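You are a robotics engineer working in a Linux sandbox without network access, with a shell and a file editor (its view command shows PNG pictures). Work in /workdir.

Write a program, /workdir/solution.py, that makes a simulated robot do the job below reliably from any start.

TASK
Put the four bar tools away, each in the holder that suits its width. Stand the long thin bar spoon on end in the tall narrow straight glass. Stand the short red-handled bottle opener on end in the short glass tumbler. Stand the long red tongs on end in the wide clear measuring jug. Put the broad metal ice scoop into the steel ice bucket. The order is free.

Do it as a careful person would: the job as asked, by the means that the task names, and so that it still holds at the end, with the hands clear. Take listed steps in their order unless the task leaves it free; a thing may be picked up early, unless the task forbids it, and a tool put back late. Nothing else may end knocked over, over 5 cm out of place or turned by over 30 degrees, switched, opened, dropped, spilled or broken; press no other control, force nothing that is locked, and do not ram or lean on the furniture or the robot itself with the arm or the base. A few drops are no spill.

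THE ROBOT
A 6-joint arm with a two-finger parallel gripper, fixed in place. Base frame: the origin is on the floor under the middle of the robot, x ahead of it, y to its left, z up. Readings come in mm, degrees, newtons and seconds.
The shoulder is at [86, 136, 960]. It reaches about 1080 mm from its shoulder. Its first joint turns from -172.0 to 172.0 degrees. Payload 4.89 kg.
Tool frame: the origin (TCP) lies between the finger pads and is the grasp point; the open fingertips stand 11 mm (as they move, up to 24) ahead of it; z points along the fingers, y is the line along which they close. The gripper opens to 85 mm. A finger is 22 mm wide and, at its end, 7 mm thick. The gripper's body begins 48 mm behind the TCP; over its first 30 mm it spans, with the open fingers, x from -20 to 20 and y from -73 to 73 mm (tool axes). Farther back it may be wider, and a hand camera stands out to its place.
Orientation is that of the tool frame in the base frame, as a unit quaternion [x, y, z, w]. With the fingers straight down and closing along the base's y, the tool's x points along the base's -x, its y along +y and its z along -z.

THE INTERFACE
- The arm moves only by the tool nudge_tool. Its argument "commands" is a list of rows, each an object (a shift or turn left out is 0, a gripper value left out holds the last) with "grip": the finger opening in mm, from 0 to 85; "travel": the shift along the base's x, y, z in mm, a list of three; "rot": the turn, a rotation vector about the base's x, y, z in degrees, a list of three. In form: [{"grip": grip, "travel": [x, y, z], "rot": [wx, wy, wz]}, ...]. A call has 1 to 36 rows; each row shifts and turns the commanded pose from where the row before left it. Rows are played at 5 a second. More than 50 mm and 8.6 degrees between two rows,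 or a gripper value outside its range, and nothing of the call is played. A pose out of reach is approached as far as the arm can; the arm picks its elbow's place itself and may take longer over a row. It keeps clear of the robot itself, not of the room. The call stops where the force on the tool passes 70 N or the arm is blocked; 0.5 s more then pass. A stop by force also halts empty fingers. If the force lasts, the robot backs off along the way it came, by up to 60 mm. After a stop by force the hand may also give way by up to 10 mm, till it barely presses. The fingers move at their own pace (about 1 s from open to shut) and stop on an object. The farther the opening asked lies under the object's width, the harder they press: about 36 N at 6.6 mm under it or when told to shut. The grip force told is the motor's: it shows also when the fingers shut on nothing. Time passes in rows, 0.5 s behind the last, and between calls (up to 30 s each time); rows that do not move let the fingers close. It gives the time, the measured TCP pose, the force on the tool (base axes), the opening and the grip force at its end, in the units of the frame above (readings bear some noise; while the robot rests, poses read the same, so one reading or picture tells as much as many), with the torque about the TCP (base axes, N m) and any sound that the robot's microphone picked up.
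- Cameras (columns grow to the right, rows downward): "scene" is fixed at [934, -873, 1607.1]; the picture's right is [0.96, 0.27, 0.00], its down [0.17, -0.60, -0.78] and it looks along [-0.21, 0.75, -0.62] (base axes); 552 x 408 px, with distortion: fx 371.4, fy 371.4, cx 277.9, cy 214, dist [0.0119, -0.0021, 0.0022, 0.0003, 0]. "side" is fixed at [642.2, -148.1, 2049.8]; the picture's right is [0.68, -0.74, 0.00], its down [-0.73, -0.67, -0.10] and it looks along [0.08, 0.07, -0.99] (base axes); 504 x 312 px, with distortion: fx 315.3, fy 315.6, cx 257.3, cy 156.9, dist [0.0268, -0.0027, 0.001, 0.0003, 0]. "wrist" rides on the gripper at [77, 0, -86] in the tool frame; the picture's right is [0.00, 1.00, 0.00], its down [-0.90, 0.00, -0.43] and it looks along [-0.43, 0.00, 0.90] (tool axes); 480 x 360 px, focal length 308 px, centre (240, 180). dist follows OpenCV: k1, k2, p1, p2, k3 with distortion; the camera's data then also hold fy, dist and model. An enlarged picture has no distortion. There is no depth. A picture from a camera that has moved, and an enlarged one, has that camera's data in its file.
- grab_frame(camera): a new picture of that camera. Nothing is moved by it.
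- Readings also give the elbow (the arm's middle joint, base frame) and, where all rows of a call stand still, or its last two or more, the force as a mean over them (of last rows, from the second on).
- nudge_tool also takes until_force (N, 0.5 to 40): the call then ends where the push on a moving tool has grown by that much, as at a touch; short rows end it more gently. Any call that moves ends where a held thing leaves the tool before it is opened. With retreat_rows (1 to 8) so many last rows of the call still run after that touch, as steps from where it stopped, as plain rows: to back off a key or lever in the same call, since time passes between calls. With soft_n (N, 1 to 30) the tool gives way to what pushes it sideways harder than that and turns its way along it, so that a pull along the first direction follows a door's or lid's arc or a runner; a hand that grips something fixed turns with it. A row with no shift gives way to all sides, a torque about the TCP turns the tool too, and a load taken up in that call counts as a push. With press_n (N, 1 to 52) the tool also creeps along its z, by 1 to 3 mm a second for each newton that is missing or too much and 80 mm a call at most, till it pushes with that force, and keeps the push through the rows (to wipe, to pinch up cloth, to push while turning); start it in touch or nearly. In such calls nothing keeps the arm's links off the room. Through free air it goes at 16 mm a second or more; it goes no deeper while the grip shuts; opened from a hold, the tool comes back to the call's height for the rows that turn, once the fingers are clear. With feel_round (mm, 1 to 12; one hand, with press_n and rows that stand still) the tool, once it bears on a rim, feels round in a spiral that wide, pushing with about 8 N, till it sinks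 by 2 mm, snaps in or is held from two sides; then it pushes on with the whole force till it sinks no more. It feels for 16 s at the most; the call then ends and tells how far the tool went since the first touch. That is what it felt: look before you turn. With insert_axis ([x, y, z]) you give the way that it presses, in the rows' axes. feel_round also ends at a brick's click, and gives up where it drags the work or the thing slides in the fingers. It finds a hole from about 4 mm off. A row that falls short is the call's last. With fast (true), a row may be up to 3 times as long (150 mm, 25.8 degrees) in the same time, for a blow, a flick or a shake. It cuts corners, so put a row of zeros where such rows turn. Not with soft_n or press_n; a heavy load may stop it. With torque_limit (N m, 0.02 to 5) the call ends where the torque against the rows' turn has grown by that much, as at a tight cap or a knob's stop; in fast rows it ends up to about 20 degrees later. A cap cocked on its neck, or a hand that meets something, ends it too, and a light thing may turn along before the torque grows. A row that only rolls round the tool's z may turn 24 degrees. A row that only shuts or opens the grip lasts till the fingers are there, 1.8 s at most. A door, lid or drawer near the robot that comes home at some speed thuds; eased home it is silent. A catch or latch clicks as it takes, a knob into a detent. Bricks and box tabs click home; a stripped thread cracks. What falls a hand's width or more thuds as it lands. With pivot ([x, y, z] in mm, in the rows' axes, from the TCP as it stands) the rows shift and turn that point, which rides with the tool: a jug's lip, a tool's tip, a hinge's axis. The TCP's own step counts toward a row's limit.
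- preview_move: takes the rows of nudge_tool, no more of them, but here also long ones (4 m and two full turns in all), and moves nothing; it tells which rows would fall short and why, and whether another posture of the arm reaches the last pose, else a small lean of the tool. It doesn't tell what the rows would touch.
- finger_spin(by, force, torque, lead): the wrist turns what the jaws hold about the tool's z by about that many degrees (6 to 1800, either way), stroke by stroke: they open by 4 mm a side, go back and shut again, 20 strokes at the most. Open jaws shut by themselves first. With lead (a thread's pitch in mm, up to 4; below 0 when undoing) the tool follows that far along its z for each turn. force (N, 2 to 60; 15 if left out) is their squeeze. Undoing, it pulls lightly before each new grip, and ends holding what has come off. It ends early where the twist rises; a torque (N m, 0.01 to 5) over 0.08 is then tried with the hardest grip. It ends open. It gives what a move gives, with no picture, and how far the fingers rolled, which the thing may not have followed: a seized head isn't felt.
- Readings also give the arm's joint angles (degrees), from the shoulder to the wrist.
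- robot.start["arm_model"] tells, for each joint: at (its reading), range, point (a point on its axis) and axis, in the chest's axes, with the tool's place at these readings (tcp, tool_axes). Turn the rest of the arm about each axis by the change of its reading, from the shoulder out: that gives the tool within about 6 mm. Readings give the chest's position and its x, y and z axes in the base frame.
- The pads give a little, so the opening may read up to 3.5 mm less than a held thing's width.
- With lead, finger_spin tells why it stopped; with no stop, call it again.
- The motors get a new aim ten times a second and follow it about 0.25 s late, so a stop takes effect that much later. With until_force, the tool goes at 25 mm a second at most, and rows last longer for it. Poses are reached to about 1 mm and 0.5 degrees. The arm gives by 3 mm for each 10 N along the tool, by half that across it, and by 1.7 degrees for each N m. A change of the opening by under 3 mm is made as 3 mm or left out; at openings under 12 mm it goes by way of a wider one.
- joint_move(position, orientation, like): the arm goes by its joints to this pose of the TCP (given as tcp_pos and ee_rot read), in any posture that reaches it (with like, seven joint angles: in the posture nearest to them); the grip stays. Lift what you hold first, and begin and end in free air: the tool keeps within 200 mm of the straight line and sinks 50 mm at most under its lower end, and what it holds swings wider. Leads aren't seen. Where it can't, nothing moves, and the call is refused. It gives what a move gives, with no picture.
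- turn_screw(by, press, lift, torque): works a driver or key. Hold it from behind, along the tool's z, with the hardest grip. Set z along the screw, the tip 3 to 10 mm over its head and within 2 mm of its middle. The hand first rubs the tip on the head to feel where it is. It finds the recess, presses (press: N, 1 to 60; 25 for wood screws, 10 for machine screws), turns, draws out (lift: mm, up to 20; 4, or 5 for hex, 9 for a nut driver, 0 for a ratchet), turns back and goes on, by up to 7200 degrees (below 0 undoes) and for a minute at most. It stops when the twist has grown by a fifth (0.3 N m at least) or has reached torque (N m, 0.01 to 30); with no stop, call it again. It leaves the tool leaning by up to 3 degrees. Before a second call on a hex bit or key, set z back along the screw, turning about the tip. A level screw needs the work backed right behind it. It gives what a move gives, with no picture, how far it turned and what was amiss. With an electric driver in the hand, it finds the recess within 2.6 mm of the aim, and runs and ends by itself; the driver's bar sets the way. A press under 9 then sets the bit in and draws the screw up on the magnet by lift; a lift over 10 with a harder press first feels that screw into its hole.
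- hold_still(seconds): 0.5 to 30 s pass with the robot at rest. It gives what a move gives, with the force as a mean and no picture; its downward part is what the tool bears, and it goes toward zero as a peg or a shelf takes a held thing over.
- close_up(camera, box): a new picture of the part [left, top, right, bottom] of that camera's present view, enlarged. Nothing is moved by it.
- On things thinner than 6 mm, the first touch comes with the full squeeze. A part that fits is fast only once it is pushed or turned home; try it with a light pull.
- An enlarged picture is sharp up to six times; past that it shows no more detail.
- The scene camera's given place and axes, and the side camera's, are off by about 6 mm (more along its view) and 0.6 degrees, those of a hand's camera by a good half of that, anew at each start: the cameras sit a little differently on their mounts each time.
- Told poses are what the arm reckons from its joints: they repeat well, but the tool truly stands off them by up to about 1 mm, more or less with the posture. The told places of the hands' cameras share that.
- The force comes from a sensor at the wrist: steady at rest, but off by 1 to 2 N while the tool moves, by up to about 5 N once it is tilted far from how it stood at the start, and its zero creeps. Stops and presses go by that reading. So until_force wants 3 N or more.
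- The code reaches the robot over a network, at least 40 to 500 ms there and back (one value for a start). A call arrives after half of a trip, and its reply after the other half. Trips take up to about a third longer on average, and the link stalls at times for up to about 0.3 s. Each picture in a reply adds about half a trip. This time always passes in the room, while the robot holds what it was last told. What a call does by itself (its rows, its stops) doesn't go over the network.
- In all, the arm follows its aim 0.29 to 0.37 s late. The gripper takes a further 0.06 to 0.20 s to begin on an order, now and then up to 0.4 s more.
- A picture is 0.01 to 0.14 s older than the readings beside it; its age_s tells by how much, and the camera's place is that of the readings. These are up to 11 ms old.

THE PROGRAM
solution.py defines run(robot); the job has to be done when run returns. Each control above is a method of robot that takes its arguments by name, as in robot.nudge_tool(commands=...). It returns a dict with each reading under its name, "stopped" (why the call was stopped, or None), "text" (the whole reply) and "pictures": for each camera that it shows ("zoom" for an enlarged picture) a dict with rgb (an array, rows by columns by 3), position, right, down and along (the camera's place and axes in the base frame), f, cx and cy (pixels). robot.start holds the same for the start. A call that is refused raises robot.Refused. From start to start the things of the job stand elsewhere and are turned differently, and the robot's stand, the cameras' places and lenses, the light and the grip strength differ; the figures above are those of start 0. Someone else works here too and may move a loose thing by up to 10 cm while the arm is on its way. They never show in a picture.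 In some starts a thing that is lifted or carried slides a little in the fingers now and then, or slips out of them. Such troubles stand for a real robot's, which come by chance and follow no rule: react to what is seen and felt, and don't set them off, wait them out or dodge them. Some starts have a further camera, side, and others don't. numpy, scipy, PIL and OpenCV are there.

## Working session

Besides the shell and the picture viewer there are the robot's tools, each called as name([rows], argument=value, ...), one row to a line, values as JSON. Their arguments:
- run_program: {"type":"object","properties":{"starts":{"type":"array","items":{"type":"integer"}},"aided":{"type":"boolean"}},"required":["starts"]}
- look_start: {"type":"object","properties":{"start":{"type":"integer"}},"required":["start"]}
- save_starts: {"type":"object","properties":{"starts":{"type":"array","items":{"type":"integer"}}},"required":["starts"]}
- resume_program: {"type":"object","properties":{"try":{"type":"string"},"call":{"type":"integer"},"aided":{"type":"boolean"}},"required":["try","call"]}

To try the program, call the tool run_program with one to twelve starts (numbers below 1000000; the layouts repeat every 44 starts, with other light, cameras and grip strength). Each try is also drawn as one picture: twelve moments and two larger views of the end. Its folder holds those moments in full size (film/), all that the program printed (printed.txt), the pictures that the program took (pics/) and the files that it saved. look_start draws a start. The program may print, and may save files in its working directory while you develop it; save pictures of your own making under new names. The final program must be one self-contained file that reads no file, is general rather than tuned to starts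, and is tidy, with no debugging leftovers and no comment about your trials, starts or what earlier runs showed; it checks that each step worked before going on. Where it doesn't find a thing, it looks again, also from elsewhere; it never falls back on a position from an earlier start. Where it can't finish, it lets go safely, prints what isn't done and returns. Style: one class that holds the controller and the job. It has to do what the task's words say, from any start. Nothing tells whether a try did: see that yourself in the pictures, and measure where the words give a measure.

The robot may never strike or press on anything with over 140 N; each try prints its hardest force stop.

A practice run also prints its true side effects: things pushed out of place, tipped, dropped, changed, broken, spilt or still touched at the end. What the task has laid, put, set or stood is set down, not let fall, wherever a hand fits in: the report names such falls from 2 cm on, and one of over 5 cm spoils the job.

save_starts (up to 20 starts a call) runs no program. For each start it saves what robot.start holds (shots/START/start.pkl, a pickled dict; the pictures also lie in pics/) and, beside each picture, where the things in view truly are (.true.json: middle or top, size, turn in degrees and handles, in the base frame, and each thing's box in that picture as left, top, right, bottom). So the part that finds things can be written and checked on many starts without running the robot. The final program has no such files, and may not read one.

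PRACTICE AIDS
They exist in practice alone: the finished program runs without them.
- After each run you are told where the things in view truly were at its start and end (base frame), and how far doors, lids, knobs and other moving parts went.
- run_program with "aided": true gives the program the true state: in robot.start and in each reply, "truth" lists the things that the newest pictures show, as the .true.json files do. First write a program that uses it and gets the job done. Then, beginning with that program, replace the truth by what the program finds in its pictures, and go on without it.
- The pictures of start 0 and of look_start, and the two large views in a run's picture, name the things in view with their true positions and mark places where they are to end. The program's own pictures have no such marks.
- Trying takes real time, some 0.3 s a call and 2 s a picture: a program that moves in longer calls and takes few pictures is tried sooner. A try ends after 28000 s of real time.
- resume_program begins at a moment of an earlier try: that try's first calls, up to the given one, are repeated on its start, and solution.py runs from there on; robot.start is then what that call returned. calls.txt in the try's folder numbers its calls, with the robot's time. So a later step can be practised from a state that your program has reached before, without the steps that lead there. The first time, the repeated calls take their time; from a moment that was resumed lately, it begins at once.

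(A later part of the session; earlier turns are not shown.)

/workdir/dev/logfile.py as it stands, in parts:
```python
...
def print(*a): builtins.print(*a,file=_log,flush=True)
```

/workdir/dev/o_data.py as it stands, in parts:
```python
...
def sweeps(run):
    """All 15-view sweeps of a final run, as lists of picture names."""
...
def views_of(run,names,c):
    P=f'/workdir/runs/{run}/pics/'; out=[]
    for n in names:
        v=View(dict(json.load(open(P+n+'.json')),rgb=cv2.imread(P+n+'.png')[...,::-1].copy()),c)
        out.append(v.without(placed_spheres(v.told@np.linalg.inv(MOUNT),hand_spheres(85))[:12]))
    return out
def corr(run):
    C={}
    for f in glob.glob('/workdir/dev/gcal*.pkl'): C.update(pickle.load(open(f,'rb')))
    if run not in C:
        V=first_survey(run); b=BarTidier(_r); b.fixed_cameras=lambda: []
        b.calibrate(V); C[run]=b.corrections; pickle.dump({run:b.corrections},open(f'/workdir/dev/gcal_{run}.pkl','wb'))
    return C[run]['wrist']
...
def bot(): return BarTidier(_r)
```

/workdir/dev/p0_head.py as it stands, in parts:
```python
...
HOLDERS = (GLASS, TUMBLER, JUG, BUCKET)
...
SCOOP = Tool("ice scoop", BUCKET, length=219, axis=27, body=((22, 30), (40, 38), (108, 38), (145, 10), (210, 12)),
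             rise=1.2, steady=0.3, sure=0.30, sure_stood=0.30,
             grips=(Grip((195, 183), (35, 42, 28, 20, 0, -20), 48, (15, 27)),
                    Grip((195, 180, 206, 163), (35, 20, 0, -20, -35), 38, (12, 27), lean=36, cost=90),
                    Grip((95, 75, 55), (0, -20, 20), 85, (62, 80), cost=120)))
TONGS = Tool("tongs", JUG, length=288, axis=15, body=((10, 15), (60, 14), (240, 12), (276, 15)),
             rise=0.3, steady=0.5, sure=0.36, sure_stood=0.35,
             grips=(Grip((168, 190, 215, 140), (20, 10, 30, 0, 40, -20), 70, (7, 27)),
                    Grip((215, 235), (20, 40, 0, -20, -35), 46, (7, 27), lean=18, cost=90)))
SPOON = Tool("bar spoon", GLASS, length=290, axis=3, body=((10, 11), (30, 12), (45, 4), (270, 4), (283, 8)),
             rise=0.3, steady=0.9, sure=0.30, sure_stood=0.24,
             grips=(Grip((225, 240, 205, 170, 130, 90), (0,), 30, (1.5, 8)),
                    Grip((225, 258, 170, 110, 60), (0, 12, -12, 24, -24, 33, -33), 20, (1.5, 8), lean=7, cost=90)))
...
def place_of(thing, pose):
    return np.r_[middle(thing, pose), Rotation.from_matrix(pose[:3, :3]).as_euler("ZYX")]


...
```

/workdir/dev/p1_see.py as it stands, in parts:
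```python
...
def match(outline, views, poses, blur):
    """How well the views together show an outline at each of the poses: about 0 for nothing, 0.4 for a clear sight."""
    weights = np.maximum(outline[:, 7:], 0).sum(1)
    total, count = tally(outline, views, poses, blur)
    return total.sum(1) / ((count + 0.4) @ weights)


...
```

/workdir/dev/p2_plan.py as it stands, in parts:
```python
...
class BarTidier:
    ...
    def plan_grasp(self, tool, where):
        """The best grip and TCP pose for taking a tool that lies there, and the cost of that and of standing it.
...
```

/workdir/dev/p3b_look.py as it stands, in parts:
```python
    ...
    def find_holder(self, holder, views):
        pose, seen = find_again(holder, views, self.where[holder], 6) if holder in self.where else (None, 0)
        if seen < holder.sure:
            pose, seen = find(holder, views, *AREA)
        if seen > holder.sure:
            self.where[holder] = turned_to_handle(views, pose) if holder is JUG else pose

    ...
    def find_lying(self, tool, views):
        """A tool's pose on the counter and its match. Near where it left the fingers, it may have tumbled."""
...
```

```bash
cd /workdir; cat dev/p0_head.py
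```

```text
"""Puts four bar tools away, each on end in its own holder.

Lengths are in mm and angles in radians unless a name says otherwise. Poses are 4 x 4 matrices in the base frame.
A tool's own frame has its origin at the tip that goes down, x along the tool and z up as it lies.
"""
import copy
from contextlib import suppress
from dataclasses import dataclass, replace

import cv2
import numpy as np
from scipy.spatial.transform import Rotation

COUNTER = 850.0     # height of the counter's top
APPROACH = 100.0    # how far from a grasp the hand stops for a look
LIFT = 45.0         # how far a tool is lifted before it is carried
HOVER = 30.0        # how far over the rim a tool's tip stops for a look
RETREAT = 105.0     # how far the hand draws back from a tool that it has stood
SAG = 0.17          # the slope by which a carried tool may come to hang down between the fingers
AREA = (290.0, -900.0), (1130.0, 580.0)     # corners of the part of the counter that is searched
UP = np.array([0.0, 0.0, 1.0])
FINGERS_DOWN = np.diag([-1.0, 1.0, -1.0])
# Rows of places from which the hand camera surveys the counter: reach, height, outward tilt and bearings in degrees.
SURVEY = ((470, 1340, -14, (35, 5, -25, -55)), (560, 1350, 6, (-60, -36, -12, 12, 36)),
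          (700, 1350, 26, (26, 8, -10, -28, -46, -62)))


@dataclass(frozen=True)
class Holder:
    name: str
    radius: float       # of the rim's middle
    height: float
    floor: float        # height of the inner floor
    wall: float         # half the thickness of the rim
    taper: float        # by how much the foot is narrower than the rim
    girth: float        # outer radius just under the rim
    lean: float         # degrees from upright at which its tool is let go
    overhang: float     # how far that tool may come to lean out over the rim
    sure: float         # the match from which it counts as seen


@dataclass(frozen=True)
class Grip:
    """A family of ways to take a tool."""
    places: tuple       # distances from the tip, the best first
    slants: tuple       # slants of the hand towards the tip in degrees, the best first
    opening: float      # finger opening that passes the tool there
    held: tuple         # least and greatest finger opening while it is held there
    lean: float = 0     # how many degrees the hand may lean to either side
    cost: float = 0     # above zero for grips that are meant for cramped places only


@dataclass(frozen=True)
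class Tool:
    name: str
    holder: Holder
    length: float
    axis: float         # height of its axis as it lies
    body: tuple         # (distance from the tip, radius) pairs that enclose it
    rise: float         # slope at which the hand draws back from it
    steady: float       # how surely it keeps its place between the fingers, from 0 to 1
    sure: float         # the match from which it counts as seen lying
    sure_stood: float   # the match from which it counts as seen in its holder
    grips: tuple


GLASS = Holder("tall glass", radius=31, height=150, floor=12, wall=2, taper=1, girth=32,
               lean=6, overhang=55, sure=0.22)
TUMBLER = Holder("tumbler", radius=39, height=92, floor=12, wall=2, taper=3, girth=40,
                 lean=11, overhang=15, sure=0.22)
JUG = Holder("measuring jug", radius=59.5, height=145, floor=7, wall=2, taper=8, girth=60,
             lean=12, overhang=15, sure=0.22)
BUCKET = Holder("ice bucket", radius=90.5, height=190, floor=7, wall=5, taper=13, girth=103,
                lean=14, overhang=0, sure=0.16)
HOLDERS = (GLASS, TUMBLER, JUG, BUCKET)
JUG_HANDLE_AND_SPOUT = np.array([(72, 0, 129, 13), (92, 0, 120, 14), (96, 0, 95, 13), (95, 0, 70, 13),
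                                 (94, 0, 45, 13), (-60, 0, 136, 14)], float)

OPENER = Tool("bottle opener", TUMBLER, length=140, axis=11, body=((14, 19), (30, 19), (50, 9), (110, 12), (132, 10)),
              rise=0.9, steady=0.5, sure=0.40, sure_stood=0.33,
              grips=(Grip((114, 90), (30, 20, 40, 10, 0, -20), 44, (15, 27)),
                     Grip((114, 90, 126, 68), (20, 40, 0, -20, -35), 36, (13, 27), lean=21, cost=90),
                     Grip((20,), (0, -20, 20), 56, (30, 46), cost=120)))
SCOOP = Tool("ice scoop", BUCKET, length=219, axis=27, body=((22, 30), (40, 38), (108, 38), (145, 10), (210, 12)),
             rise=1.2, steady=0.3, sure=0.30, sure_stood=0.30,
             grips=(Grip((195, 183), (35, 42, 28, 20, 0, -20), 48, (15, 27)),
                    Grip((195, 180, 206, 163), (35, 20, 0, -20, -35), 38, (12, 27), lean=36, cost=90),
                    Grip((95, 75, 55), (0, -20, 20), 85, (62, 80), cost=120)))
TONGS = Tool("tongs", JUG, length=288, axis=15, body=((10, 15), (60, 14), (240, 12), (276, 15)),
             rise=0.3, steady=0.5, sure=0.36, sure_stood=0.35,
             grips=(Grip((168, 190, 215, 140), (20, 10, 30, 0, 40, -20), 70, (7, 27)),
                    Grip((215, 235), (20, 40, 0, -20, -35), 46, (7, 27), lean=18, cost=90)))
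SPOON = Tool("bar spoon", GLASS, length=290, axis=3, body=((10, 11), (30, 12), (45, 4), (270, 4), (283, 8)),
             rise=0.3, steady=0.9, sure=0.30, sure_stood=0.24,
             grips=(Grip((225, 240, 205, 170, 130, 90), (0,), 30, (1.5, 8)),
                    Grip((225, 258, 170, 110, 60), (0, 12, -12, 24, -24, 33, -33), 20, (1.5, 8), lean=7, cost=90)))
TOOLS = (OPENER, SCOOP, TONGS, SPOON)


def rigid(rotation, position):
    """Poses from rotation matrices and positions, which broadcast against each other."""
    rotation, position = np.asarray(rotation, float), np.asarray(position, float)
    pose = np.zeros(np.broadcast_shapes(rotation.shape[:-2], position.shape[:-1]) + (4, 4))
    pose[..., :3, :3], pose[..., :3, 3], pose[..., 3, 3] = rotation, position, 1.0
    return pose


def turn(axis, angle):
    """Rotation matrices about the x, y or z axis (0, 1 or 2)."""
    angle = np.asarray(angle, float)
    i, j = (axis + 1) % 3, (axis + 2) % 3
    matrix = np.zeros(angle.shape + (3, 3))
    matrix[..., axis, axis] = 1.0
    matrix[..., i, i] = matrix[..., j, j] = np.cos(angle)
    matrix[..., j, i], matrix[..., i, j] = np.sin(angle), -np.sin(angle)
    return matrix


def shifted(pose, shift):
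    return rigid(pose[..., :3, :3], pose[..., :3, 3] + shift)


def carried(pose, points):
    """Points given in the frames of the poses, in the base frame: (..., points, 3)."""
    return points @ np.swapaxes(pose[..., :3, :3], -1, -2) + pose[..., None, :3, 3]


def combinations(*values):
    return [a.ravel() for a in np.meshgrid(*values, indexing="ij")]


def wrapped(angle):
    return (angle + np.pi) % (2 * np.pi) - np.pi


def fingertip_reach(opening):
    """How far the fingertips stand ahead of the TCP."""
    return np.sqrt(57.0 ** 2 - (opening / 2 - 6.5) ** 2) - 33.3


def fingertip_depth(rotation, opening):
    """How far the lowest corner of the fingertips lies under the TCP."""
    x, y, z = np.moveaxis(rotation[..., 2, :3], -1, 0)
    return 11 * np.abs(x) + (opening / 2 + 7) * np.abs(y) - fingertip_reach(opening) * z


def hand_spheres(opening):
    """Spheres (x, y, z, radius) in the TCP's frame that enclose the hand; the first four are the fingers."""
    half, tip = opening / 2, fingertip_reach(opening)
    pairs = [(0, half + 4, tip - 9, 12), (0, half + 7, tip - 30, 14), (0, half * 0.7 + 24, tip - 52, 18),
             (0, half * 0.35 + 40, tip / 2 - 63, 17), (0, 54, -74, 19), (0, 18, -70, 26)]
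    singles = [(0, 0, -122, 42), (0, 0, -160, 42), (0, 0, -200, 48), (0, 0, -255, 58),
               (81, 0, -101, 21), (54, 0, -114, 13), (-41, 0, -103, 24)]
    return np.array([(x, side * y, z, r) for x, y, z, r in pairs for side in (1, -1)] + singles, float)


def tool_spheres(tool, spread=False):
    """Spheres along a tool, in its own frame; spread is for tongs that have sprung open."""
    along, radius = np.array(tool.body, float).T
    u = np.linspace(along[0], along[-1], int(tool.length / 20))
    r = np.interp(u, along, radius)
    if spread and tool is TONGS:
        y = np.interp(u, (0, 264), (34, 4))
        return np.r_[np.c_[u, y, 0 * u, r], np.c_[u, -y, 0 * u, r]]
    return np.c_[u, 0 * u, 0 * u, r]


def rim_spheres(holder):
    angle = np.linspace(0, 2 * np.pi, 60)
    return np.stack(np.broadcast_arrays(holder.radius * np.cos(angle), holder.radius * np.sin(angle),
                                        holder.height - holder.wall, 3 * holder.wall), 1)


def placed_spheres(pose, spheres):
    centres = carried(pose, spheres[:, :3])
    return np.concatenate([centres, np.broadcast_to(spheres[:, 3:], centres.shape[:-1] + (1,))], -1)


def own_middle(thing):
    return np.array([thing.length / 2, 0, 0] if thing in TOOLS else [0, 0, thing.height / 2])


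def posed(thing, place):
    """Poses from places; a place is the x, y and z of a thing's middle, its heading, its pitch and its roll."""
    rotation = turn(2, place[..., 3]) @ turn(1, place[..., 4]) @ turn(0, place[..., 5])
    return rigid(rotation, place[..., :3] - rotation @ own_middle(thing))


def place_of(thing, pose):
    return np.r_[middle(thing, pose), Rotation.from_matrix(pose[:3, :3]).as_euler("ZYX")]


def resting(thing, x, y, heading):
    """Places of a tool that lies, or a holder that stands, on the counter."""
    height = COUNTER + (thing.axis if thing in TOOLS else thing.height / 2)
    return np.stack(np.broadcast_arrays(x, y, height, heading, 0.0, 0.0), -1)


def levelled(tool, pose):
    """A lying tool's pose without its roll."""
    return posed(tool, place_of(tool, pose) * (1, 1, 1, 1, 1, 0))


def middle(thing, pose):
    return pose[..., :3, :3] @ own_middle(thing) + pose[..., :3, 3]


def apart(thing, pose, other):
    """How far the ends of a tool, or the axis of a holder, lie apart in two poses."""
    ends = np.array([[0.0, 0, 0], [thing.length if thing in TOOLS else 0, 0, 0]])
    return np.linalg.norm(carried(pose, ends) - carried(other, ends), axis=-1).max(-1)


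def gripped(in_hand):
    """A tool's pose in the TCP's frame once the closing fingers have centred it."""
    swing, _, roll = Rotation.from_matrix(in_hand[:3, :3]).as_euler("YZX")
    return rigid(turn(1, swing) @ turn(0, roll), in_hand[:3, 3] * (1, 0, 1))


def sphere_gap(some, others):
    """Least distance between two sets of spheres."""
    a, b = some[..., :3], others[..., :3]
    square = (a * a).sum(-1)[..., None] + (b * b).sum(-1)[..., None, :] - 2 * a @ np.swapaxes(b, -1, -2)
    return (np.sqrt(np.maximum(square, 0)) - some[..., 3:] - others[..., None, :, 3]).min((-1, -2))
```

```bash
cd /workdir; cat dev/p3b_look.py
```

```text
    # ---------------------------------------------------------------- looking

    def look(self, camera, around=None):
        """A new view, enlarged to show these spheres if any are given. What the robot itself hides is left out."""
        correction = self.corrections.get(camera, np.eye(4))
        if around is None:
            picture = self.robot.grab_frame(camera=camera)["pictures"][camera]
        else:
            box = View(self.robot.start["pictures"][camera], correction).box(around)
            picture = self.robot.close_up(camera=camera, box=box)["pictures"]["zoom"]
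        hand = placed_spheres(self.pose, hand_spheres(self.reading["grip_width"]))
        own = hand[:12] if camera == "wrist" else np.r_[hand, self.arm_spheres(self.joints(self.pose)[0])]
        return View(picture, correction).without(own)

    def fixed_cameras(self):
        return [camera for camera in ("scene", "side") if camera in self.robot.start["pictures"]]

    def without_tools(self, views, but=None):
        """The views without the tools that are known to lie there."""
        spheres = [placed_spheres(where, tool_spheres(thing, True)) for thing, where in self.where.items()
                   if thing in TOOLS and thing is not but]
        return [view.without(np.concatenate(spheres)) for view in views] if spheres else views

    def without_rim(self, views, holder):
        return [view.without(placed_spheres(self.where[holder], rim_spheres(holder)), 400) for view in views]

    def sweep(self):
        """Views of the whole counter by camera; the hand camera's are from somewhat other places each time."""
        self.set_opening(85.0)
        views = {"wrist": []}
        stray = self.random.uniform(-6, 6)
        x, y = combinations((350, 1080), (-750, 520))
        for reach, height, tilt, bearings in SURVEY:
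            for bearing in np.radians(np.add(bearings, stray)):
                self.travel(rigid(turn(2, bearing) @ turn(1, -np.radians(tilt)) @ FINGERS_DOWN,
                                  np.r_[self.base[:2], height] + turn(2, bearing) @ (reach, 0, 0)))
                views["wrist"].append(self.look("wrist"))
                for camera in self.fixed_cameras():
                    if camera not in views:
                        views[camera] = [self.look(camera, np.c_[x, y, 0 * x + COUNTER + 50, 0 * x + 50])]
        return views

    def calibrate(self, views):
        """Finds how each camera truly sits, from the things on the counter."""
        hand_views = views["wrist"]
        found = {thing: find(thing, hand_views, *AREA) for thing in HOLDERS + TOOLS}
        where = {thing: pose for thing, (pose, seen) in found.items() if seen > thing.sure}
        if len(where) < 4:
            raise Setback("too few things are seen on the counter")
        for _ in range(2):
            self.corrections["wrist"] = fit_camera(hand_views, where, 3.0, True)
            where = {thing: settle(thing, hand_views, place_of(thing, pose))[0] for thing, pose in where.items()}
        for camera in self.fixed_cameras():
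            self.corrections[camera] = fit_camera(views[camera], where, 6.0, False)

    def find_holder(self, holder, views):
        pose, seen = find_again(holder, views, self.where[holder], 6) if holder in self.where else (None, 0)
        if seen < holder.sure:
            pose, seen = find(holder, views, *AREA)
        if seen > holder.sure:
            self.where[holder] = turned_to_handle(views, pose) if holder is JUG else pose

    def is_spoon_inside(self):
        """Whether the spoon is seen in its glass, from three sides. If it leans against the outside, notes where."""
        self.set_opening(85.0)
        views = []
        for _ in range(3):
            self.travel(self.plan_look(GLASS, views))
            views.append(self.look("wrist"))
        views, foot = self.without_rim(views, GLASS), self.where[GLASS][:3, 3]
        inside = find_leaning(SPOON, views, foot)[1]
        pose, outside = find_propped(SPOON, views, GLASS, foot)
        if outside > max(inside, SPOON.sure_stood):
            self.where[SPOON] = pose
        return inside > SPOON.sure_stood and SPOON not in self.where

    def is_standing(self, tool, views):
        """Whether the tool is seen in its holder: in these views if the holder is clear, or else in a closer look."""
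        def seen_in(some):
            foot = self.where[tool.holder][:3, 3]
            return find_leaning(tool, self.without_rim(some, tool.holder), foot)[1] > tool.sure_stood

        if tool.holder not in self.where:
            return False
        if tool is SPOON:
            return self.is_spoon_inside()
        if tool.holder is not BUCKET and seen_in(views):
            return True
        self.travel(self.plan_look(tool.holder))
        return seen_in([self.look("wrist")])

    def find_lying(self, tool, views):
        """A tool's pose on the counter and its match. Near where it left the fingers, it may have tumbled."""
        views = self.without_tools(views)
        low, high = AREA[0], (self.back_line() + 20, AREA[1][1])
        flat = find(tool, views, low, high)
        if tool in self.left_at:
            low, high = self.left_at[tool] - 280, np.minimum(self.left_at[tool] + 280, high)
        elif flat[1] > tool.sure:
            return flat
        pose, seen = find_tumbled(tool, views, low, high)
        return (pose, seen - 0.03) if seen > flat[1] + 0.06 else flat

    def find_outside(self, tool, views):
        """The pose and match of a tool that leans against or lies across a holder near where it left the fingers."""
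        fits = [(None, 0.0)]
        if tool is SPOON or tool not in self.left_at:
            return fits[0]
        views = self.without_tools(views)
        for holder, where in self.where.items():
            spot = where[:2, 3]
            if holder in HOLDERS and np.linalg.norm(spot - self.left_at[tool]) < holder.girth + tool.length:
                fits.append(find_propped(tool, self.without_rim(views, holder), holder, where[:3, 3]))
                if tool is TONGS:
                    fits.append(find_tumbled(tool, views, spot - holder.girth, spot + holder.girth, holder.height))
        pose, seen = max(fits, key=lambda found: found[1])
        inside = find_leaning(tool, self.without_rim(views, tool.holder), self.where[tool.holder][:3, 3])[1]
        return (pose, seen - 0.04) if seen > inside else fits[0]

    def find_tool(self, tool, views):
        """Notes where a tool lies or leans, if it does; True if it is seen in its holder instead."""
        holder, outside = tool.holder, self.find_outside(tool, views)
        expected = tool in self.stood and (holder is BUCKET or outside[1] < tool.sure)
        if expected and self.is_standing(tool, views):
            return True
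        pose, seen = max(self.find_lying(tool, views), outside, key=lambda found: found[1])
        if seen < tool.sure + 0.08 * expected:
            return not expected and self.is_standing(tool, views)
        if holder in self.where and self.tip_in_holder(tool, pose) and pose[2, 3] < COUNTER + holder.height:
            return True
        self.where[tool] = pose
        return False

    def survey(self):
        """Looks over the whole counter and notes where things are; returns the tools that stand in their holders."""
        views = self.sweep()
        if not self.corrections:
            self.calibrate(views)
        for holder in HOLDERS:
            self.find_holder(holder, sum(views.values(), []))
        self.where = {holder: self.where[holder] for holder in HOLDERS if holder in self.where}
        return [tool for tool in (TONGS, SCOOP, OPENER, SPOON) if self.find_tool(tool, views["wrist"])]

    def confirm(self, tool, error):
        """Looks from close by at a tool that is known to about that many mm; it is a setback if it is not there."""
        was = self.where[tool]
        views = [self.look("wrist"), self.look("scene", np.r_[middle(tool, was), tool.length / 2 + 110][None])]
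        self.where[tool], seen = find_again(tool, self.without_tools(views, tool), was, error)
        if seen < 0.08 or apart(tool, was, self.where[tool]) > error + 10:
            raise Setback(f"a close look does not show the {tool.name} in the expected place")

    def watch_held_tool(self):
        """Notes whether the held tool's holder has been moved; returns the tool's pose in the TCP's frame, as seen."""
        tool, holder = self.held, self.held.holder
        body = placed_spheres(self.pose @ self.in_hand, tool_spheres(tool)) + (0, 0, 0, 30)
        around = np.r_[body, [np.r_[middle(holder, self.where[holder]), holder.radius + 125]]]
        views = [self.look(camera, around) for camera in self.fixed_cameras()]
        pose, seen = find_again(holder, views, self.where[holder], 6)
        if seen > holder.sure and apart(holder, pose, self.where[holder]) > 10:
            self.where[holder] = turned_to_handle(views, pose) if holder is JUG else pose
        if tool is not SPOON:
            views.append(self.look("wrist"))
        pose, seen = find_held(tool, self.without_rim(views, holder), self.pose, self.in_hand)
        return np.linalg.inv(self.pose) @ pose if seen > 0.13 else self.in_hand
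```

```bash
cd /workdir; ls dev; cat dev/build.sh; cat dev/o_data.py; ls runs/*/log.txt | tail -5; cat dev/x_res.py; cat dev/p8* 2>/dev/null | head -80
```

```text
build.sh
build_aided.sh
cal.pkl
calib.py
common.py
e1.py
e2.py
e3.py
e4.py
e5.py
e6.py
e7.py
e8.py
ed.py
ev.py
final_v1.py
final_v2.py
final_v3.py
final_v4.py
final_v5.py
final_v6.py
final_v7.py
g_data.py
g_end.py
g_eval.py
g_later.py
g_show.py
gcal0.pkl
gcal1.pkl
gcal_039_start226.pkl
gcal_039_start228.pkl
gcal_039_start229.pkl
gcal_039_start230.pkl
gcal_039_start231.pkl
gcal_039_start232.pkl
gcal_039_start233.pkl
gcal_039_start234.pkl
gcal_039_start236.pkl
gcal_039_start237.pkl
gcal_039_start239.pkl
gcal_039_start271.pkl
gcal_040_start241.pkl
gcal_040_start242.pkl
gcal_040_start243.pkl
gcal_040_start244.pkl
gcal_040_start246.pkl
gcal_040_start247.pkl
gcal_040_start248.pkl
gcal_040_start249.pkl
gcal_040_start250.pkl
gcal_040_start251.pkl
gcal_040_start266.pkl
gcal_040_start296.pkl
h_data.py
h_low.py
h_other.py
h_show.py
h_test.py
held.pkl
heldall.pkl
lab.py
logfile.py
m.png
m210.png
mont.py
o_243.py
o_33.py
o_data.py
o_fp.py
o_fp2.py
o_look.py
o_park.py
o_sc.py
o_spoon.py
o_tongs.py
o_up.py
o_up2.py
p0_head.py
p1_see.py
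p2_plan.py
p3_move.py
p3b_look.py
p4_job.py
p5_aided.py
p5_log.py
p9_tail.py
room.pkl
room.py
s_bad.py
s_bad2.py
s_data.py
s_dbg.py
s_gap.py
s_grid.py
s_knob.py
s_look.py
s_out.py
s_real.py
s_real2.py
s_rule.py
s_rule2.py
s_touch.py
s_two.py
s_var.py
s_var2.py
s_x.py
self0.pkl
self1.pkl
short.sh
sum.sh
t.py
t_227.py
t_227b.py
t_227c.py
t_bind.py
t_ev.py
t_find.py
t_find2.py
t_held.py
t_hold.py
t_last.py
t_lean.py
t_margin.py
t_pics.py
t_plan.py
t_room.py
t_scoop.py
t_survey.py
t_swing.py
truthutil.py
two.sh
v6
x_arr.py
x_force.py
x_last.py
x_out.py
x_prop.py
x_res.py
x_swing.py
cd /workdir/dev
if [ "$1" = final ]; then cat p0_head.py p1_see.py p2_plan.py p3_move.py p3b_look.py p4_job.py p9_tail.py > ../solution.py
else (cat p0_head.py logfile.py truthutil.py p1_see.py p2_plan.py p3_move.py p3b_look.py p4_job.py; echo "NO_SIDE=${2:-0}"; cat p5_log.py $3) > ../solution.py; fi
python3 -m py_compile ../solution.py; rm -rf ../__pycache__
from g_data import *
def sweeps(run):
    """All 15-view sweeps of a final run, as lists of picture names."""
    P=f'/workdir/runs/{run}/pics/'
    names=sorted([f[:-4] for f in os.listdir(P) if f.endswith('wrist.png') and not f.startswith('000')],key=lambda f:int(f.split('_')[0]))
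    J=[json.load(open(P+n+'.json')) for n in names]
    hands=[rigid(np.transpose([j['right'],j['down'],j['along']]),j['position'])@np.linalg.inv(MOUNT) for j in J]
    z=np.array([h[2,3] for h in hands]); out=[]; k=0
    while k+15<=len(z):
        if np.abs(z[k:k+15]-np.r_[[1340]*4,[1350]*11]).max()<3: out.append(names[k:k+15]); k+=15
        else: k+=1
    return out
def views_of(run,names,c):
    P=f'/workdir/runs/{run}/pics/'; out=[]
    for n in names:
        v=View(dict(json.load(open(P+n+'.json')),rgb=cv2.imread(P+n+'.png')[...,::-1].copy()),c)
        out.append(v.without(placed_spheres(v.told@np.linalg.inv(MOUNT),hand_spheres(85))[:12]))
    return out
def corr(run):
    C={}
    for f in glob.glob('/workdir/dev/gcal*.pkl'): C.update(pickle.load(open(f,'rb')))
    if run not in C:
        V=first_survey(run); b=BarTidier(_r); b.fixed_cameras=lambda: []
        b.calibrate(V); C[run]=b.corrections; pickle.dump({run:b.corrections},open(f'/workdir/dev/gcal_{run}.pkl','wb'))
    return C[run]['wrist']
from g_data import _r
def draw(views,items,n=6):
    ims=[]
    sc=[v.shows(items[0][0],items[0][1][None],4.)[1].mean() for v in views]
    for k in np.argsort(sc)[::-1][:n]:
        v=views[k]; im=cv2.resize(v.rgb,None,fx=3,fy=3,interpolation=cv2.INTER_CUBIC)
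        for (o,p),col in zip(items,((0,255,0),(0,100,255),(255,255,0))):
            u,w,z=v.project(carried(p,o[o[:,7]>0,:3]))
            for a,b in zip(u,w): cv2.circle(im,(int(3*a+1.5),int(3*b+1.5)),2,col,-1)
        u,w,z=v.project(carried(items[0][1],items[0][0][:,:3].mean(0,keepdims=True)))
        x0=int(np.clip(3*u[0]-250,0,im.shape[1]-500)); y0=int(np.clip(3*w[0]-250,0,im.shape[0]-500))
        ims.append(im[y0:y0+500,x0:x0+500])
    tile(ims,3)
def bot(): return BarTidier(_r)
runs/043_start5/log.txt
runs/043_start9/log.txt
runs/044_start14/log.txt
runs/044_start33/log.txt
runs/044_start5/log.txt

class Wrap:
    def __init__(s,robot):
        s.r=robot; s.Refused=robot.Refused
        s.start=dict(robot.start,arm_model={'at': [-49.1, -18.69, 0.0, 79.11, 60.43, 90.0, -49.13], 'range': [[-170.0, 170.0], [-95.0, 112.0], [0.0, 0.0], [2.0, 164.0], [-66.0, 273.0], [-170.0, 170.0], [-175.0, 175.0]], 'point': [[60.0, 0.0, 0.0], [164.3, 90.4, 0.0], [164.3, 90.4, 0.0], [-23.9, 107.5, 402.6], [199.3, -150.2, 596.1], [295.3, -67.0, 596.1], [360.8, -142.6, 496.1]], 'axis': [[0.0, 0.0, 1.0], [0.7558, 0.6548, 0.0], [0.0, 0.0, 0.0], [0.7558, 0.6548, 0.0], [-0.7558, -0.6548, 0.0], [-0.6548, 0.7558, -0.0002], [0.0001, -0.0001, -1.0]], 'slides': [False, False, False, False, False, False, False], 'tcp': [360.8, -142.6, 354.0], 'tool_axes': [[-1.0, -0.0005, -0.0001], [-0.0005, 1.0, -0.0001], [0.0001, -0.0001, -1.0]]},pictures={c:robot.grab_frame(camera=c)['pictures'][c] for c in ('scene','side','wrist')})
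        s.start['chest position']=[0.0, 0.0, 959.9]
    def __getattr__(s,k): return getattr(s.r,k)
def run(robot):
    b=Logged(Wrap(robot)); b.left_at[TONGS]=np.array([830.,110.]); b.stood|={OPENER,SCOOP,TONGS}
    b.run()
```

```bash
cd /workdir; cat dev/p5_log.py dev/x_force.py dev/x_prop.py; head -60 runs/044_start14/log.txt | cut -c1-200; cat dev/g_data.py
```

```text
import pickle,time,resource
EMPTY=0
NAME={t.name:t for t in TOOLS+HOLDERS}
def _wrap(f):
    def g(*a,**k):
        r=f(*a,**k); _scores.append(f"{f.__name__}({a[0].name[-5:]}) {r[1]:.2f}"); return r
    return g
_scores=[]
_fso=find_propped
def find_propped(*a):
    r=_fso(*a); _scores.append(f"propped({a[0].name[-5:]},{a[2].name[-3:]}) {r[1]:.2f}"+(f" at {place_of(a[0],r[0]).round(1)}" if r[1]>a[0].sure else '')); return r
find,find_again,find_tumbled,find_leaning,find_held=map(_wrap,(find,find_again,find_tumbled,find_leaning,find_held))
class Spy:
    def __init__(s,robot,owner): s.r=robot; s.o=owner; s.start=robot.start; s.Refused=robot.Refused
    def _seen(s,r):
        for t in r.get('truth') or []: s.o.see(t)
        return r
    def nudge_tool(s,**k): return s._seen(s.r.nudge_tool(**k))
    def _pic(s,r,cam,key):
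        p=r['pictures'][key]; s.o.shots.append(dict(p,rgb=cv2.imencode('.png',p['rgb'])[1],camera=cam,pose=s.o.pose,opening=s.o.reading['grip_width'])); return s._seen(r)
    def grab_frame(s,camera): return s._pic(s.r.grab_frame(camera=camera),camera,camera)
    def close_up(s,camera,box): return s._pic(s.r.close_up(camera=camera,box=box),camera,'zoom')
class Logged(BarTidier):
    def __init__(self,robot):
        self.shots=[]; self.last={t['name']:t for t in robot.start.get('truth') or []}; self.data=open('data.pkl','wb')
        BarTidier.__init__(self,Spy(robot,self))
    def see(self,t):
        n=t['name']
        if n in self.last and not (self.held and self.held.name==n) and n in NAME:
            d=np.array(t['centre'])-self.last[n]['centre']
            if np.linalg.norm(d)>2.5: print(f"  MOVED {n} {d} to {t['centre']} yaw {self.last[n].get('yaw')}->{t.get('yaw')} tilt {t.get('tilt')}")
        self.last[n]=t
    def fixed_cameras(self):
        return BarTidier.fixed_cameras(self)[:1 if NO_SIDE else 2]
    def nudge(self, rows, **options):
        try: return BarTidier.nudge(self, rows, **options)
        finally:
            r=self.reading; print(f"  {r['t']:.1f} {len(rows)}r {options.get('until_force','')} p{np.round(r['tcp_pos'])} F{r['contact_force']} g{r['grip_width']} {(r['stopped'] or '')[:40]} {['LEANT '+k for k in r if 'lean' in k] or ''}")
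    def keep(self,tag,tool,before,note=''):
        print(f"# {self.reading['t']:.0f} {tag} {tool and tool.name[-5:]} {note} | {' '.join(_scores)}"); _scores.clear()
        pickle.dump(dict(tag=tag,tool=tool and tool.name,shots=self.shots,truth=dict(self.last),in_hand=self.in_hand,corrections=self.corrections,
            held=self.held and self.held.name,before={k.name:v for k,v in before.items()},where={k.name:v for k,v in self.where.items()},t=self.reading['t']),self.data); self.data.flush(); self.shots=[]
    def err(self,t):
        if t.name not in self.last or t not in self.where: return '-'
        p=place_of(t,self.where[t]); odd=f"[z{p[2]-COUNTER:.0f} p{np.degrees(p[4]):.0f} r{np.degrees(p[5]):.0f} tilt{self.last[t.name].get('tilt')}]" if abs(p[4])>1e-3 else ''
        return f"{apart(t,self.where[t],true_pose(t,self.last[t.name])):.0f}"+odd
    def survey(self):
        before=dict(self.where); done=[]
        try: done=BarTidier.survey(self)
        finally: self.keep('survey',None,before,' '.join(t.name[-5:]+':'+('in' if t in done else self.err(t)) for t in HOLDERS+TOOLS)+f' mem{resource.getrusage(resource.RUSAGE_SELF).ru_maxrss//1024} cpu{time.process_time():.0f}')
        if not before and EMPTY:
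            for t in TOOLS:
                self.travel(self.plan_look(t.holder)); find_leaning(t,self.without_rim([self.look('wrist')],t.holder),self.where[t.holder][:3,3]); self.keep('empty',t,self.where)
        return done
    def confirm(self,tool,tolerance):
        before=dict(self.where)
        try: BarTidier.confirm(self,tool,tolerance)
        finally: self.keep('pre' if tolerance==10 else 'landed',tool,before,f"shift {apart(tool,before[tool],self.where[tool]):.0f} err {self.err(tool)}")
    def pick(self,tool):
        BarTidier.pick(self,tool); G=np.linalg.inv(self.in_hand)
        print('==',tool.name,'u',G[0,3].round(),'a',np.degrees(np.arcsin(-G[0,2])).round(),'U' if G[0,0]<0 else 'L','lean',np.degrees(np.arcsin(self.pose[2,1])).round(),'family',tool.grips.index(self.grip),'w',self.opening)
    def watch_held_tool(self):
        before=dict(self.where); h=self.held.holder; r=BarTidier.watch_held_tool(self); e=''
        if self.held.name in self.last:
            T=self.last[self.held.name]; c=carried(np.linalg.inv(self.pose@r),np.array([T['centre'],T['handles'][0]])); e=f"true c {c[0].round()} h {c[1].round()}"
        self.keep('held',self.held,before,f"tip shift {(r-self.in_hand)[:3,3].round()} holder {apart(h,before[h],self.where[h]):.0f} {e}"); return r
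    def is_standing(self,tool,views):
        r=BarTidier.is_standing(self,tool,views)
        if len(views)<5 or tool is SPOON: self.keep('after',tool,self.where,f'{r} true {self.last.get(tool.name,{}).get("centre")}')
        return r

def run(robot):
    Logged(robot).run()

class Forced(Logged):
    def __init__(s,robot):
        Logged.__init__(s,robot); s.picked=set(); s.force=False
        T={t['name']:t for t in robot.start['truth']}; s.mode={ -370:0 }.get(0, int(T['tongs']['centre'][0])%2); print('# 0 mode',s.mode)
    def grasps(s,tool,grip):
        G,c=BarTidier.grasps(tool,grip)
        if s.force:
            k=tool.grips.index(grip); lean=np.abs(np.degrees(np.arcsin(G[:,2,1]))); slant=np.abs(np.degrees(np.arcsin(G[:,0,2])))
            if s.mode==0 or tool is TONGS: ok=(k==1)&(lean>grip.lean-1)
            elif tool is SPOON: ok=(k==1)&(slant>20)
            else: ok=np.full(len(c),k==2)
            c=np.where(ok,c-grip.cost,c+400)
        return G,c
    def pick(s,tool):
        s.force=tool not in s.picked and s.attempts[tool]<3
        try: Logged.pick(s,tool); s.picked.add(tool)
        finally: s.force=False
def run(robot): Forced(robot).run()

class Propper(Logged):
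    todo={TONGS:(JUG,JUG,TUMBLER,BUCKET),SCOOP:(JUG,TUMBLER),OPENER:(TUMBLER,)}
    def stand(self):
        tool=self.held
        if tool not in self.todo: return BarTidier.stand(self)
        r=np.random.default_rng(int(abs(self.pose[0,3]*1000))); hs=[h for h in self.todo.pop(tool)]; holder=hs[r.integers(len(hs))]
        n=3000; toward=r.uniform(0,6.28,n); roll=r.integers(4,size=n)*np.pi/2
        top=np.arccos(holder.height/(0.85*tool.length)); lean=r.uniform(.35,.9)*top+0*toward
        thick=tool.axis+4
        back=holder.height*np.tan(lean)
        end=np.c_[-holder.girth-thick/np.cos(lean)-back,0*lean,0*lean+4]
        P=rigid(turn(2,toward),self.where[holder][:3,3])@rigid(turn(1,lean-np.pi/2)@turn(0,roll),end)
        H=P@np.linalg.inv(self.in_hand)
        room=np.min([self.clearance(x,self.grip.opening,None,tool) for x in (H,shifted(H,60*UP),self.withdrawn(H,tool,self.in_hand,RETREAT))],0)
        body=placed_spheres(P,tool_spheres(tool,True))
        room=np.minimum(room,self.things_gap(body,[holder])-20)
        if holder is JUG: room=np.minimum(room,sphere_gap(body,placed_spheres(self.where[JUG],JUG_HANDLE_AND_SPOUT)))
        ok=np.flatnonzero((room>10)&(P[:,0,3]>480)&(P[:,0,3]<self.back_line())&(P[:,1,3]<400))
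        if not len(ok): print('no prop',tool.name); return BarTidier.stand(self)
        k=ok[0]; print('PROP',tool.name,holder.name,np.degrees([toward[k],lean[k],roll[k]]).round(),middle(tool,P[k]).round())
        self.travel(shifted(H[k],70*UP)); self.slide(shifted(H[k],-15*UP),3.0,until_force=3.0); self.let_go()
        if holder is tool.holder and r.random()<.5: self.stood.add(tool)
    def pick_upright(self,tool):
        print('UPRIGHT',tool.name,place_of(tool,self.where[tool]).round(1).tolist()); BarTidier.pick_upright(self,tool); print('  took',self.opening,np.linalg.inv(self.in_hand)[:3,2:].T.round(2).tolist())
    def sweep(self):
        if self.reading['t']>900: raise KeyError
        return BarTidier.sweep(self)
    def run(self):
        with suppress(KeyError): BarTidier.run(self)
def run(robot):
    Propper(robot).run()
  1.4 3r  p[ 419. -222. 1275.] F[-0.2, 0.1, 0.0] g85.3  
  5.3 15r  p[ 437.  281. 1340.] F[-0.1, 0.4, -0.4] g85.3  
  8.8 9r  p[ 526.   54. 1340.] F[-0.3, 0.2, -0.2] g85.3  
  11.8 9r  p[ 492. -186. 1340.] F[-0.3, 0.4, -0.5] g85.3  
  14.8 9r  p[ 341. -377. 1340.] F[-0.1, 0.5, -0.6] g85.3  
  17.0 5r  p[ 354. -476. 1351.] F[0.1, 0.5, -0.3] g85.3  
  19.9 8r  p[ 522. -317. 1349.] F[-0.1, 0.1, 0.1] g85.3  
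  22.6 8r  p[ 611. -100. 1350.] F[-0.2, 0.1, -0.1] g85.3  
  25.6 8r  p[ 604.  132. 1351.] F[0.1, -0.2, 0.1] g85.3  
  28.4 8r  p[ 502.  342. 1350.] F[-0.2, 0.3, 0.1] g85.3  
  31.0 7r  p[ 681.  324. 1350.] F[-0.5, 0.1, 0.4] g85.3  
  33.8 8r  p[ 750.  118. 1350.] F[-0.1, 0.0, 0.4] g85.3  
  36.6 8r  p[ 752. -102. 1350.] F[0.1, -0.2, 0.5] g85.3  
  39.5 8r  p[ 688. -312. 1350.] F[0.3, 0.1, 0.4] g85.3  
  42.3 8r  p[ 560. -489. 1350.] F[0.5, 0.2, 0.7] g85.3  
  44.9 7r  p[ 405. -608. 1350.] F[0.7, 0.4, 1.1] g85.3  
# 45 survey None glass:3 mbler:2 g jug:2 ucket:1 pener:3 scoop:4 tongs:4 spoon:3 mem319 cpu38 | find(glass) 0.39 find(mbler) 0.44 find(g jug) 0.35 find(ucket) 0.35 find(pener) 0.61 find(scoop) 0.41 fi
  77.2 3r  p[ 406. -608. 1350.] F[0.5, 0.5, 0.8] g44.3  
  82.8 22r  p[ 888. -108.  976.] F[0.5, 0.1, 0.3] g44.3  
# 83 pre pener shift 3 err 2 | find_again(pener) 0.58
  88.5 19r 5.0 p[ 883. -117.  885.] F[0.7, 0.5, 0.3] g44.3  
  92.2 19r 4.0 p[ 882. -118.  875.] F[0.8, 0.5, 1.4] g44.3 stopped in row 15: the force on the tool 
  93.2 1r  p[ 882. -118.  879.] F[1.2, 0.2, 0.3] g44.3  
# 93 landed pener shift 0 err 2 | find_again(pener) 0.51
  96.3 3r  p[ 882. -118.  879.] F[1.0, 0.2, 0.1] g23.2  
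  98.2 5r  p[ 882. -118.  924.] F[0.5, 0.3, -0.4] g23.2  
== bottle opener u 120.0 a 30.0 U lean 0.0 family 0 w 23.2
PROP bottle opener tumbler [347.  15.   0.] [ 932. -239.  922.]
  103.3 17r  p[ 928. -238. 1045.] F[-0.1, -0.4, 0.4] g23.2  
  109.2 29r 3.0 p[ 928. -238.  976.] F[0.7, -0.7, 1.9] g23.2 stopped in row 26: the force on the tool 
  MOVED bottle opener [ 4.  3. -1.] to [935.0, -235.0, 919.0] yaw 167.0->175.0 tilt 73
  111.2 3r  p[ 928. -238.  976.] F[0.3, -0.6, 1.1] g43.5  
  114.4 12r  p[ 854. -223. 1065.] F[0.5, -0.5, 1.0] g43.5  
  119.8 3r  p[ 854. -223. 1065.] F[0.5, -0.4, 0.8] g47.5  
  124.7 19r  p[639. 120. 975.] F[-0.5, -0.1, -0.4] g47.5  
# 125 pre scoop shift 4 err 2 | find_again(scoop) 0.44
  130.6 19r 5.0 p[642. 133. 884.] F[-0.8, 0.0, 0.0] g47.5  
  134.0 19r 4.0 p[643. 134. 874.] F[-0.2, 0.3, 0.5] g48.1 stopped in row 14: the force on the tool 
  135.1 1r  p[644. 134. 879.] F[-1.1, -0.1, -0.4] g47.5  
# 135 landed scoop shift 1 err 2 | find_again(scoop) 0.44
  138.6 3r  p[644. 134. 879.] F[-1.1, 0.2, -0.2] g21.9  
  140.4 5r  p[644. 134. 924.] F[-0.6, 0.1, -1.6] g21.9  
== ice scoop u 195.0 a 35.0 U lean -0.0 family 0 w 21.9
PROP ice scoop measuring jug [275.  17.  90.] [1088.   82.  959.]
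  145.9 20r  p[1087.   57. 1110.] F[0.0, -0.5, -0.6] g21.9  
  MOVED measuring jug [-1. -3.  0.] to [1096.0, -40.0, 922.0] yaw -80.0->-76.0 tilt 0
  152.0 29r 3.0 p[1088.   57. 1040.] F[0.1, -0.8, 1.1] g21.9 stopped in row 27: the force on the tool 
  153.8 3r  p[1088.   57. 1040.] F[0.1, -0.4, 0.7] g48.1  
  156.9 11r  p[1020.   64. 1125.] F[0.1, -0.8, 0.7] g48.1  
  159.8 3r  p[1021.   64. 1125.] F[0.2, -0.6, 0.5] g69.9  
  163.3 12r  p[680. -16. 978.] F[0.2, -0.2, 0.7] g69.9  
# 163 pre tongs shift 2 err 3 | find_again(tongs) 0.67
  169.7 20r 5.0 p[694. -16. 879.] F[0.2, -0.4, 0.4] g69.9  
  173.3 19r 4.0 p[694. -16. 870.] F[0.1, -0.7, 1.4] g69.9 stopped in row 15: the force on the tool 
  174.4 1r  p[694. -16. 879.] F[-0.1, -0.4, 0.2] g69.9  
# 174 landed tongs shift 1 err 4 | find_again(tongs) 0.60
  MOVED tongs [  0. -15.   0.] to [778.0, -18.0, 865.0] yaw -1.0->-8.0 tilt 0
  178.4 3r  p[694. -16. 880.] F[0.4, 0.8, 2.4] g14.3  
  180.4 5r  p[694. -16. 924.] F[-0.3, -0.3, -1.0] g14.3  
== tongs u 221.0 a 30.0 L lean 0.0 family 0 w 14.3
import sys,os,json,re,time
from common import *
exec(open('/workdir/dev/p0_head.py').read()+open('/workdir/dev/p1_see.py').read()+open('/workdir/dev/p2_plan.py').read()+open('/workdir/dev/p3_move.py').read()+open('/workdir/dev/p3b_look.py').read()+open('/workdir/dev/truthutil.py').read())
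class R: pass
_d=load(0)[0]; _r=R(); _r.start=_d; BOT=BarTidier(_r)
MOUNT=np.linalg.inv(BOT.pose)@View(_d['pictures']['wrist']).told
FINAL=[d for d in sorted(os.listdir('/workdir/runs')) if os.path.exists(f'/workdir/runs/{d}/pics') and os.path.exists(f'/workdir/runs/{d}/solution.py') and 'class Logged' not in open(f'/workdir/runs/{d}/solution.py').read() and 'def sweep' in open(f'/workdir/runs/{d}/solution.py').read() and 'def fk' not in open(f'/workdir/runs/{d}/solution.py').read() and len(os.listdir(f'/workdir/runs/{d}/pics'))>100]
def first_survey(run,C=None):
    P=f'/workdir/runs/{run}/pics/'
    names=sorted([f[:-4] for f in os.listdir(P) if f.endswith('png') and not f.startswith('000')],key=lambda f:int(f.split('_')[0]))
    def pic(n): return dict(json.load(open(P+n+'.json')),rgb=cv2.imread(P+n+'.png')[...,::-1].copy())
    C=C or {}
    out={'wrist':[]}; fixed=['scene','side']
    for n in names:
        if len(out['wrist'])==15: break
        if 'wrist' in n:
            v=View(pic(n),C.get('wrist',np.eye(4))); hand=v.told@np.linalg.inv(MOUNT)
            out['wrist'].append(v.without(placed_spheres(hand,hand_spheres(85))[:12]))
        else:
            c=fixed.pop(0); out[c]=[View(pic(n),C.get(c,np.eye(4))).without(np.r_[placed_spheres(hand,hand_spheres(85)),BOT.arm_spheres(BOT.joints(hand)[0])])]
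    return out
def truth(run): return load(int(run.split('start')[1])%44)[1]
if __name__=='__main__':
    k=int(sys.argv[1]); res={}
    for run in FINAL[k::2]:
        V=first_survey(run); T=truth(run)
        b=BarTidier(_r); b.fixed_cameras=lambda: [c for c in ('scene','side') if c in V]
        b.calibrate(V); res[run]=b.corrections
        pickle.dump(res,open(f'gcal{k}.pkl','wb'))
```

```bash
cd /workdir/dev; cat > o_309.py <<'E'
from o_data import *
import pickle
run='045_start309'
S=sweeps(run); print([s[0] for s in S])
c=corr(run)
V=views_of(run,S[2],c)
b=bot(); b.corrections['wrist']=c
for h in HOLDERS: b.find_holder(h,V)
b.left_at[SCOOP]=np.array([750.,250.])
for t in (TONGS,SCOOP,SPOON):
    pose,seen=b.find_lying(t,V); b.where[t]=pose
    print(t.name,np.round(place_of(t,pose)[:3]),np.round(np.degrees(place_of(t,pose)[3:])),seen)
pickle.dump({k.name:v for k,v in b.where.items()},open('w309.pkl','wb'))
for t in (TONGS,SCOOP,SPOON):
    g,h,cost=b.plan_grasp(t,b.where[t]); print(t.name,g,cost)
E
PYTHONPATH=. python3 o_309.py
```

```text
Traceback (most recent call last):
  File "/workdir/dev/o_309.py", line 1, in <module>
    from o_data import *
  File "/workdir/dev/o_data.py", line 1, in <module>
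    from g_data import *
  File "/workdir/dev/g_data.py", line 2, in <module>
    from common import *
  File "/workdir/dev/common.py", line 1, in <module>
    import pickle, json, glob, numpy as np, cv2
ModuleNotFoundError: No module named 'cv2'
```

```bash
cd /workdir/dev; echo $PYTHONPATH; python3 o_309.py
```

```text
['003_wrist', '062_wrist', '149_wrist', '224_wrist', '328_wrist', '397_wrist', '444_wrist', '538_wrist']
tongs [603.  25. 865.] [-127.    0.    0.] 0.6292864388374292
ice scoop [677. 188. 877.] [-98.   0.  11.] 0.4901426352878119
bar spoon [ 472. -360.  853.] [-87.   0.   0.] 0.5293344638541728
tongs Grip(places=(168, 190, 215, 140), slants=(20, 10, 30, 0, 40, -20), opening=70, held=(7, 27), lean=0, cost=0) 33.422510280860706
ice scoop Grip(places=(95, 75, 55), slants=(0, -20, 20), opening=85, held=(62, 80), lean=0, cost=120) 232.38095238095238
bar spoon Grip(places=(225, 240, 205, 170, 130, 90), slants=(0,), opening=30, held=(1.5, 8), lean=0, cost=0) 35.153252150229164
```

```bash
cd /workdir; python3 - <<'E'
import glob,re,collections,numpy as np
D=collections.defaultdict(list)
for f in sorted(glob.glob('runs/*/log.txt')+glob.glob('runs/*/printed.txt')):
    L=open(f).read().split('\n')
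    for i,l in enumerate(L):
        m=re.match(r'== (bottle opener|ice scoop|tongs|bar spoon) u',l)
        if m:
            rows=[x for x in L[max(0,i-8):i] if ' F[' in x][-3:]
            if len(rows)==3:
                F=[eval(re.search(r'F(\[.*?\])',x).group(1)) for x in rows]
                D[m.group(1)].append(np.array(F[2])-F[0])
for k,v in D.items():
    v=np.array(v); print(k,len(v),v.mean(0).round(2),v.std(0).round(2),np.percentile(v[:,2],[0,5,50,95,100]).round(2))
E
```

```text
bottle opener 113 [-0.06 -0.06 -0.6 ] [0.5  0.64 1.14] [-6.  -2.4 -0.4  0.3  2.7]
ice scoop 188 [-0.    0.07 -1.24] [0.97 0.83 1.48] [-8.3 -3.7 -1.2  0.   6.1]
tongs 98 [-0.02 -0.01 -0.92] [0.49 0.74 1.39] [-6.3  -2.02 -1.05  0.84  2.4 ]
bar spoon 126 [-0.14  0.12 -0.85] [0.82 0.9  1.  ] [-2.1  -1.9  -1.15  0.75  3.3 ]
```

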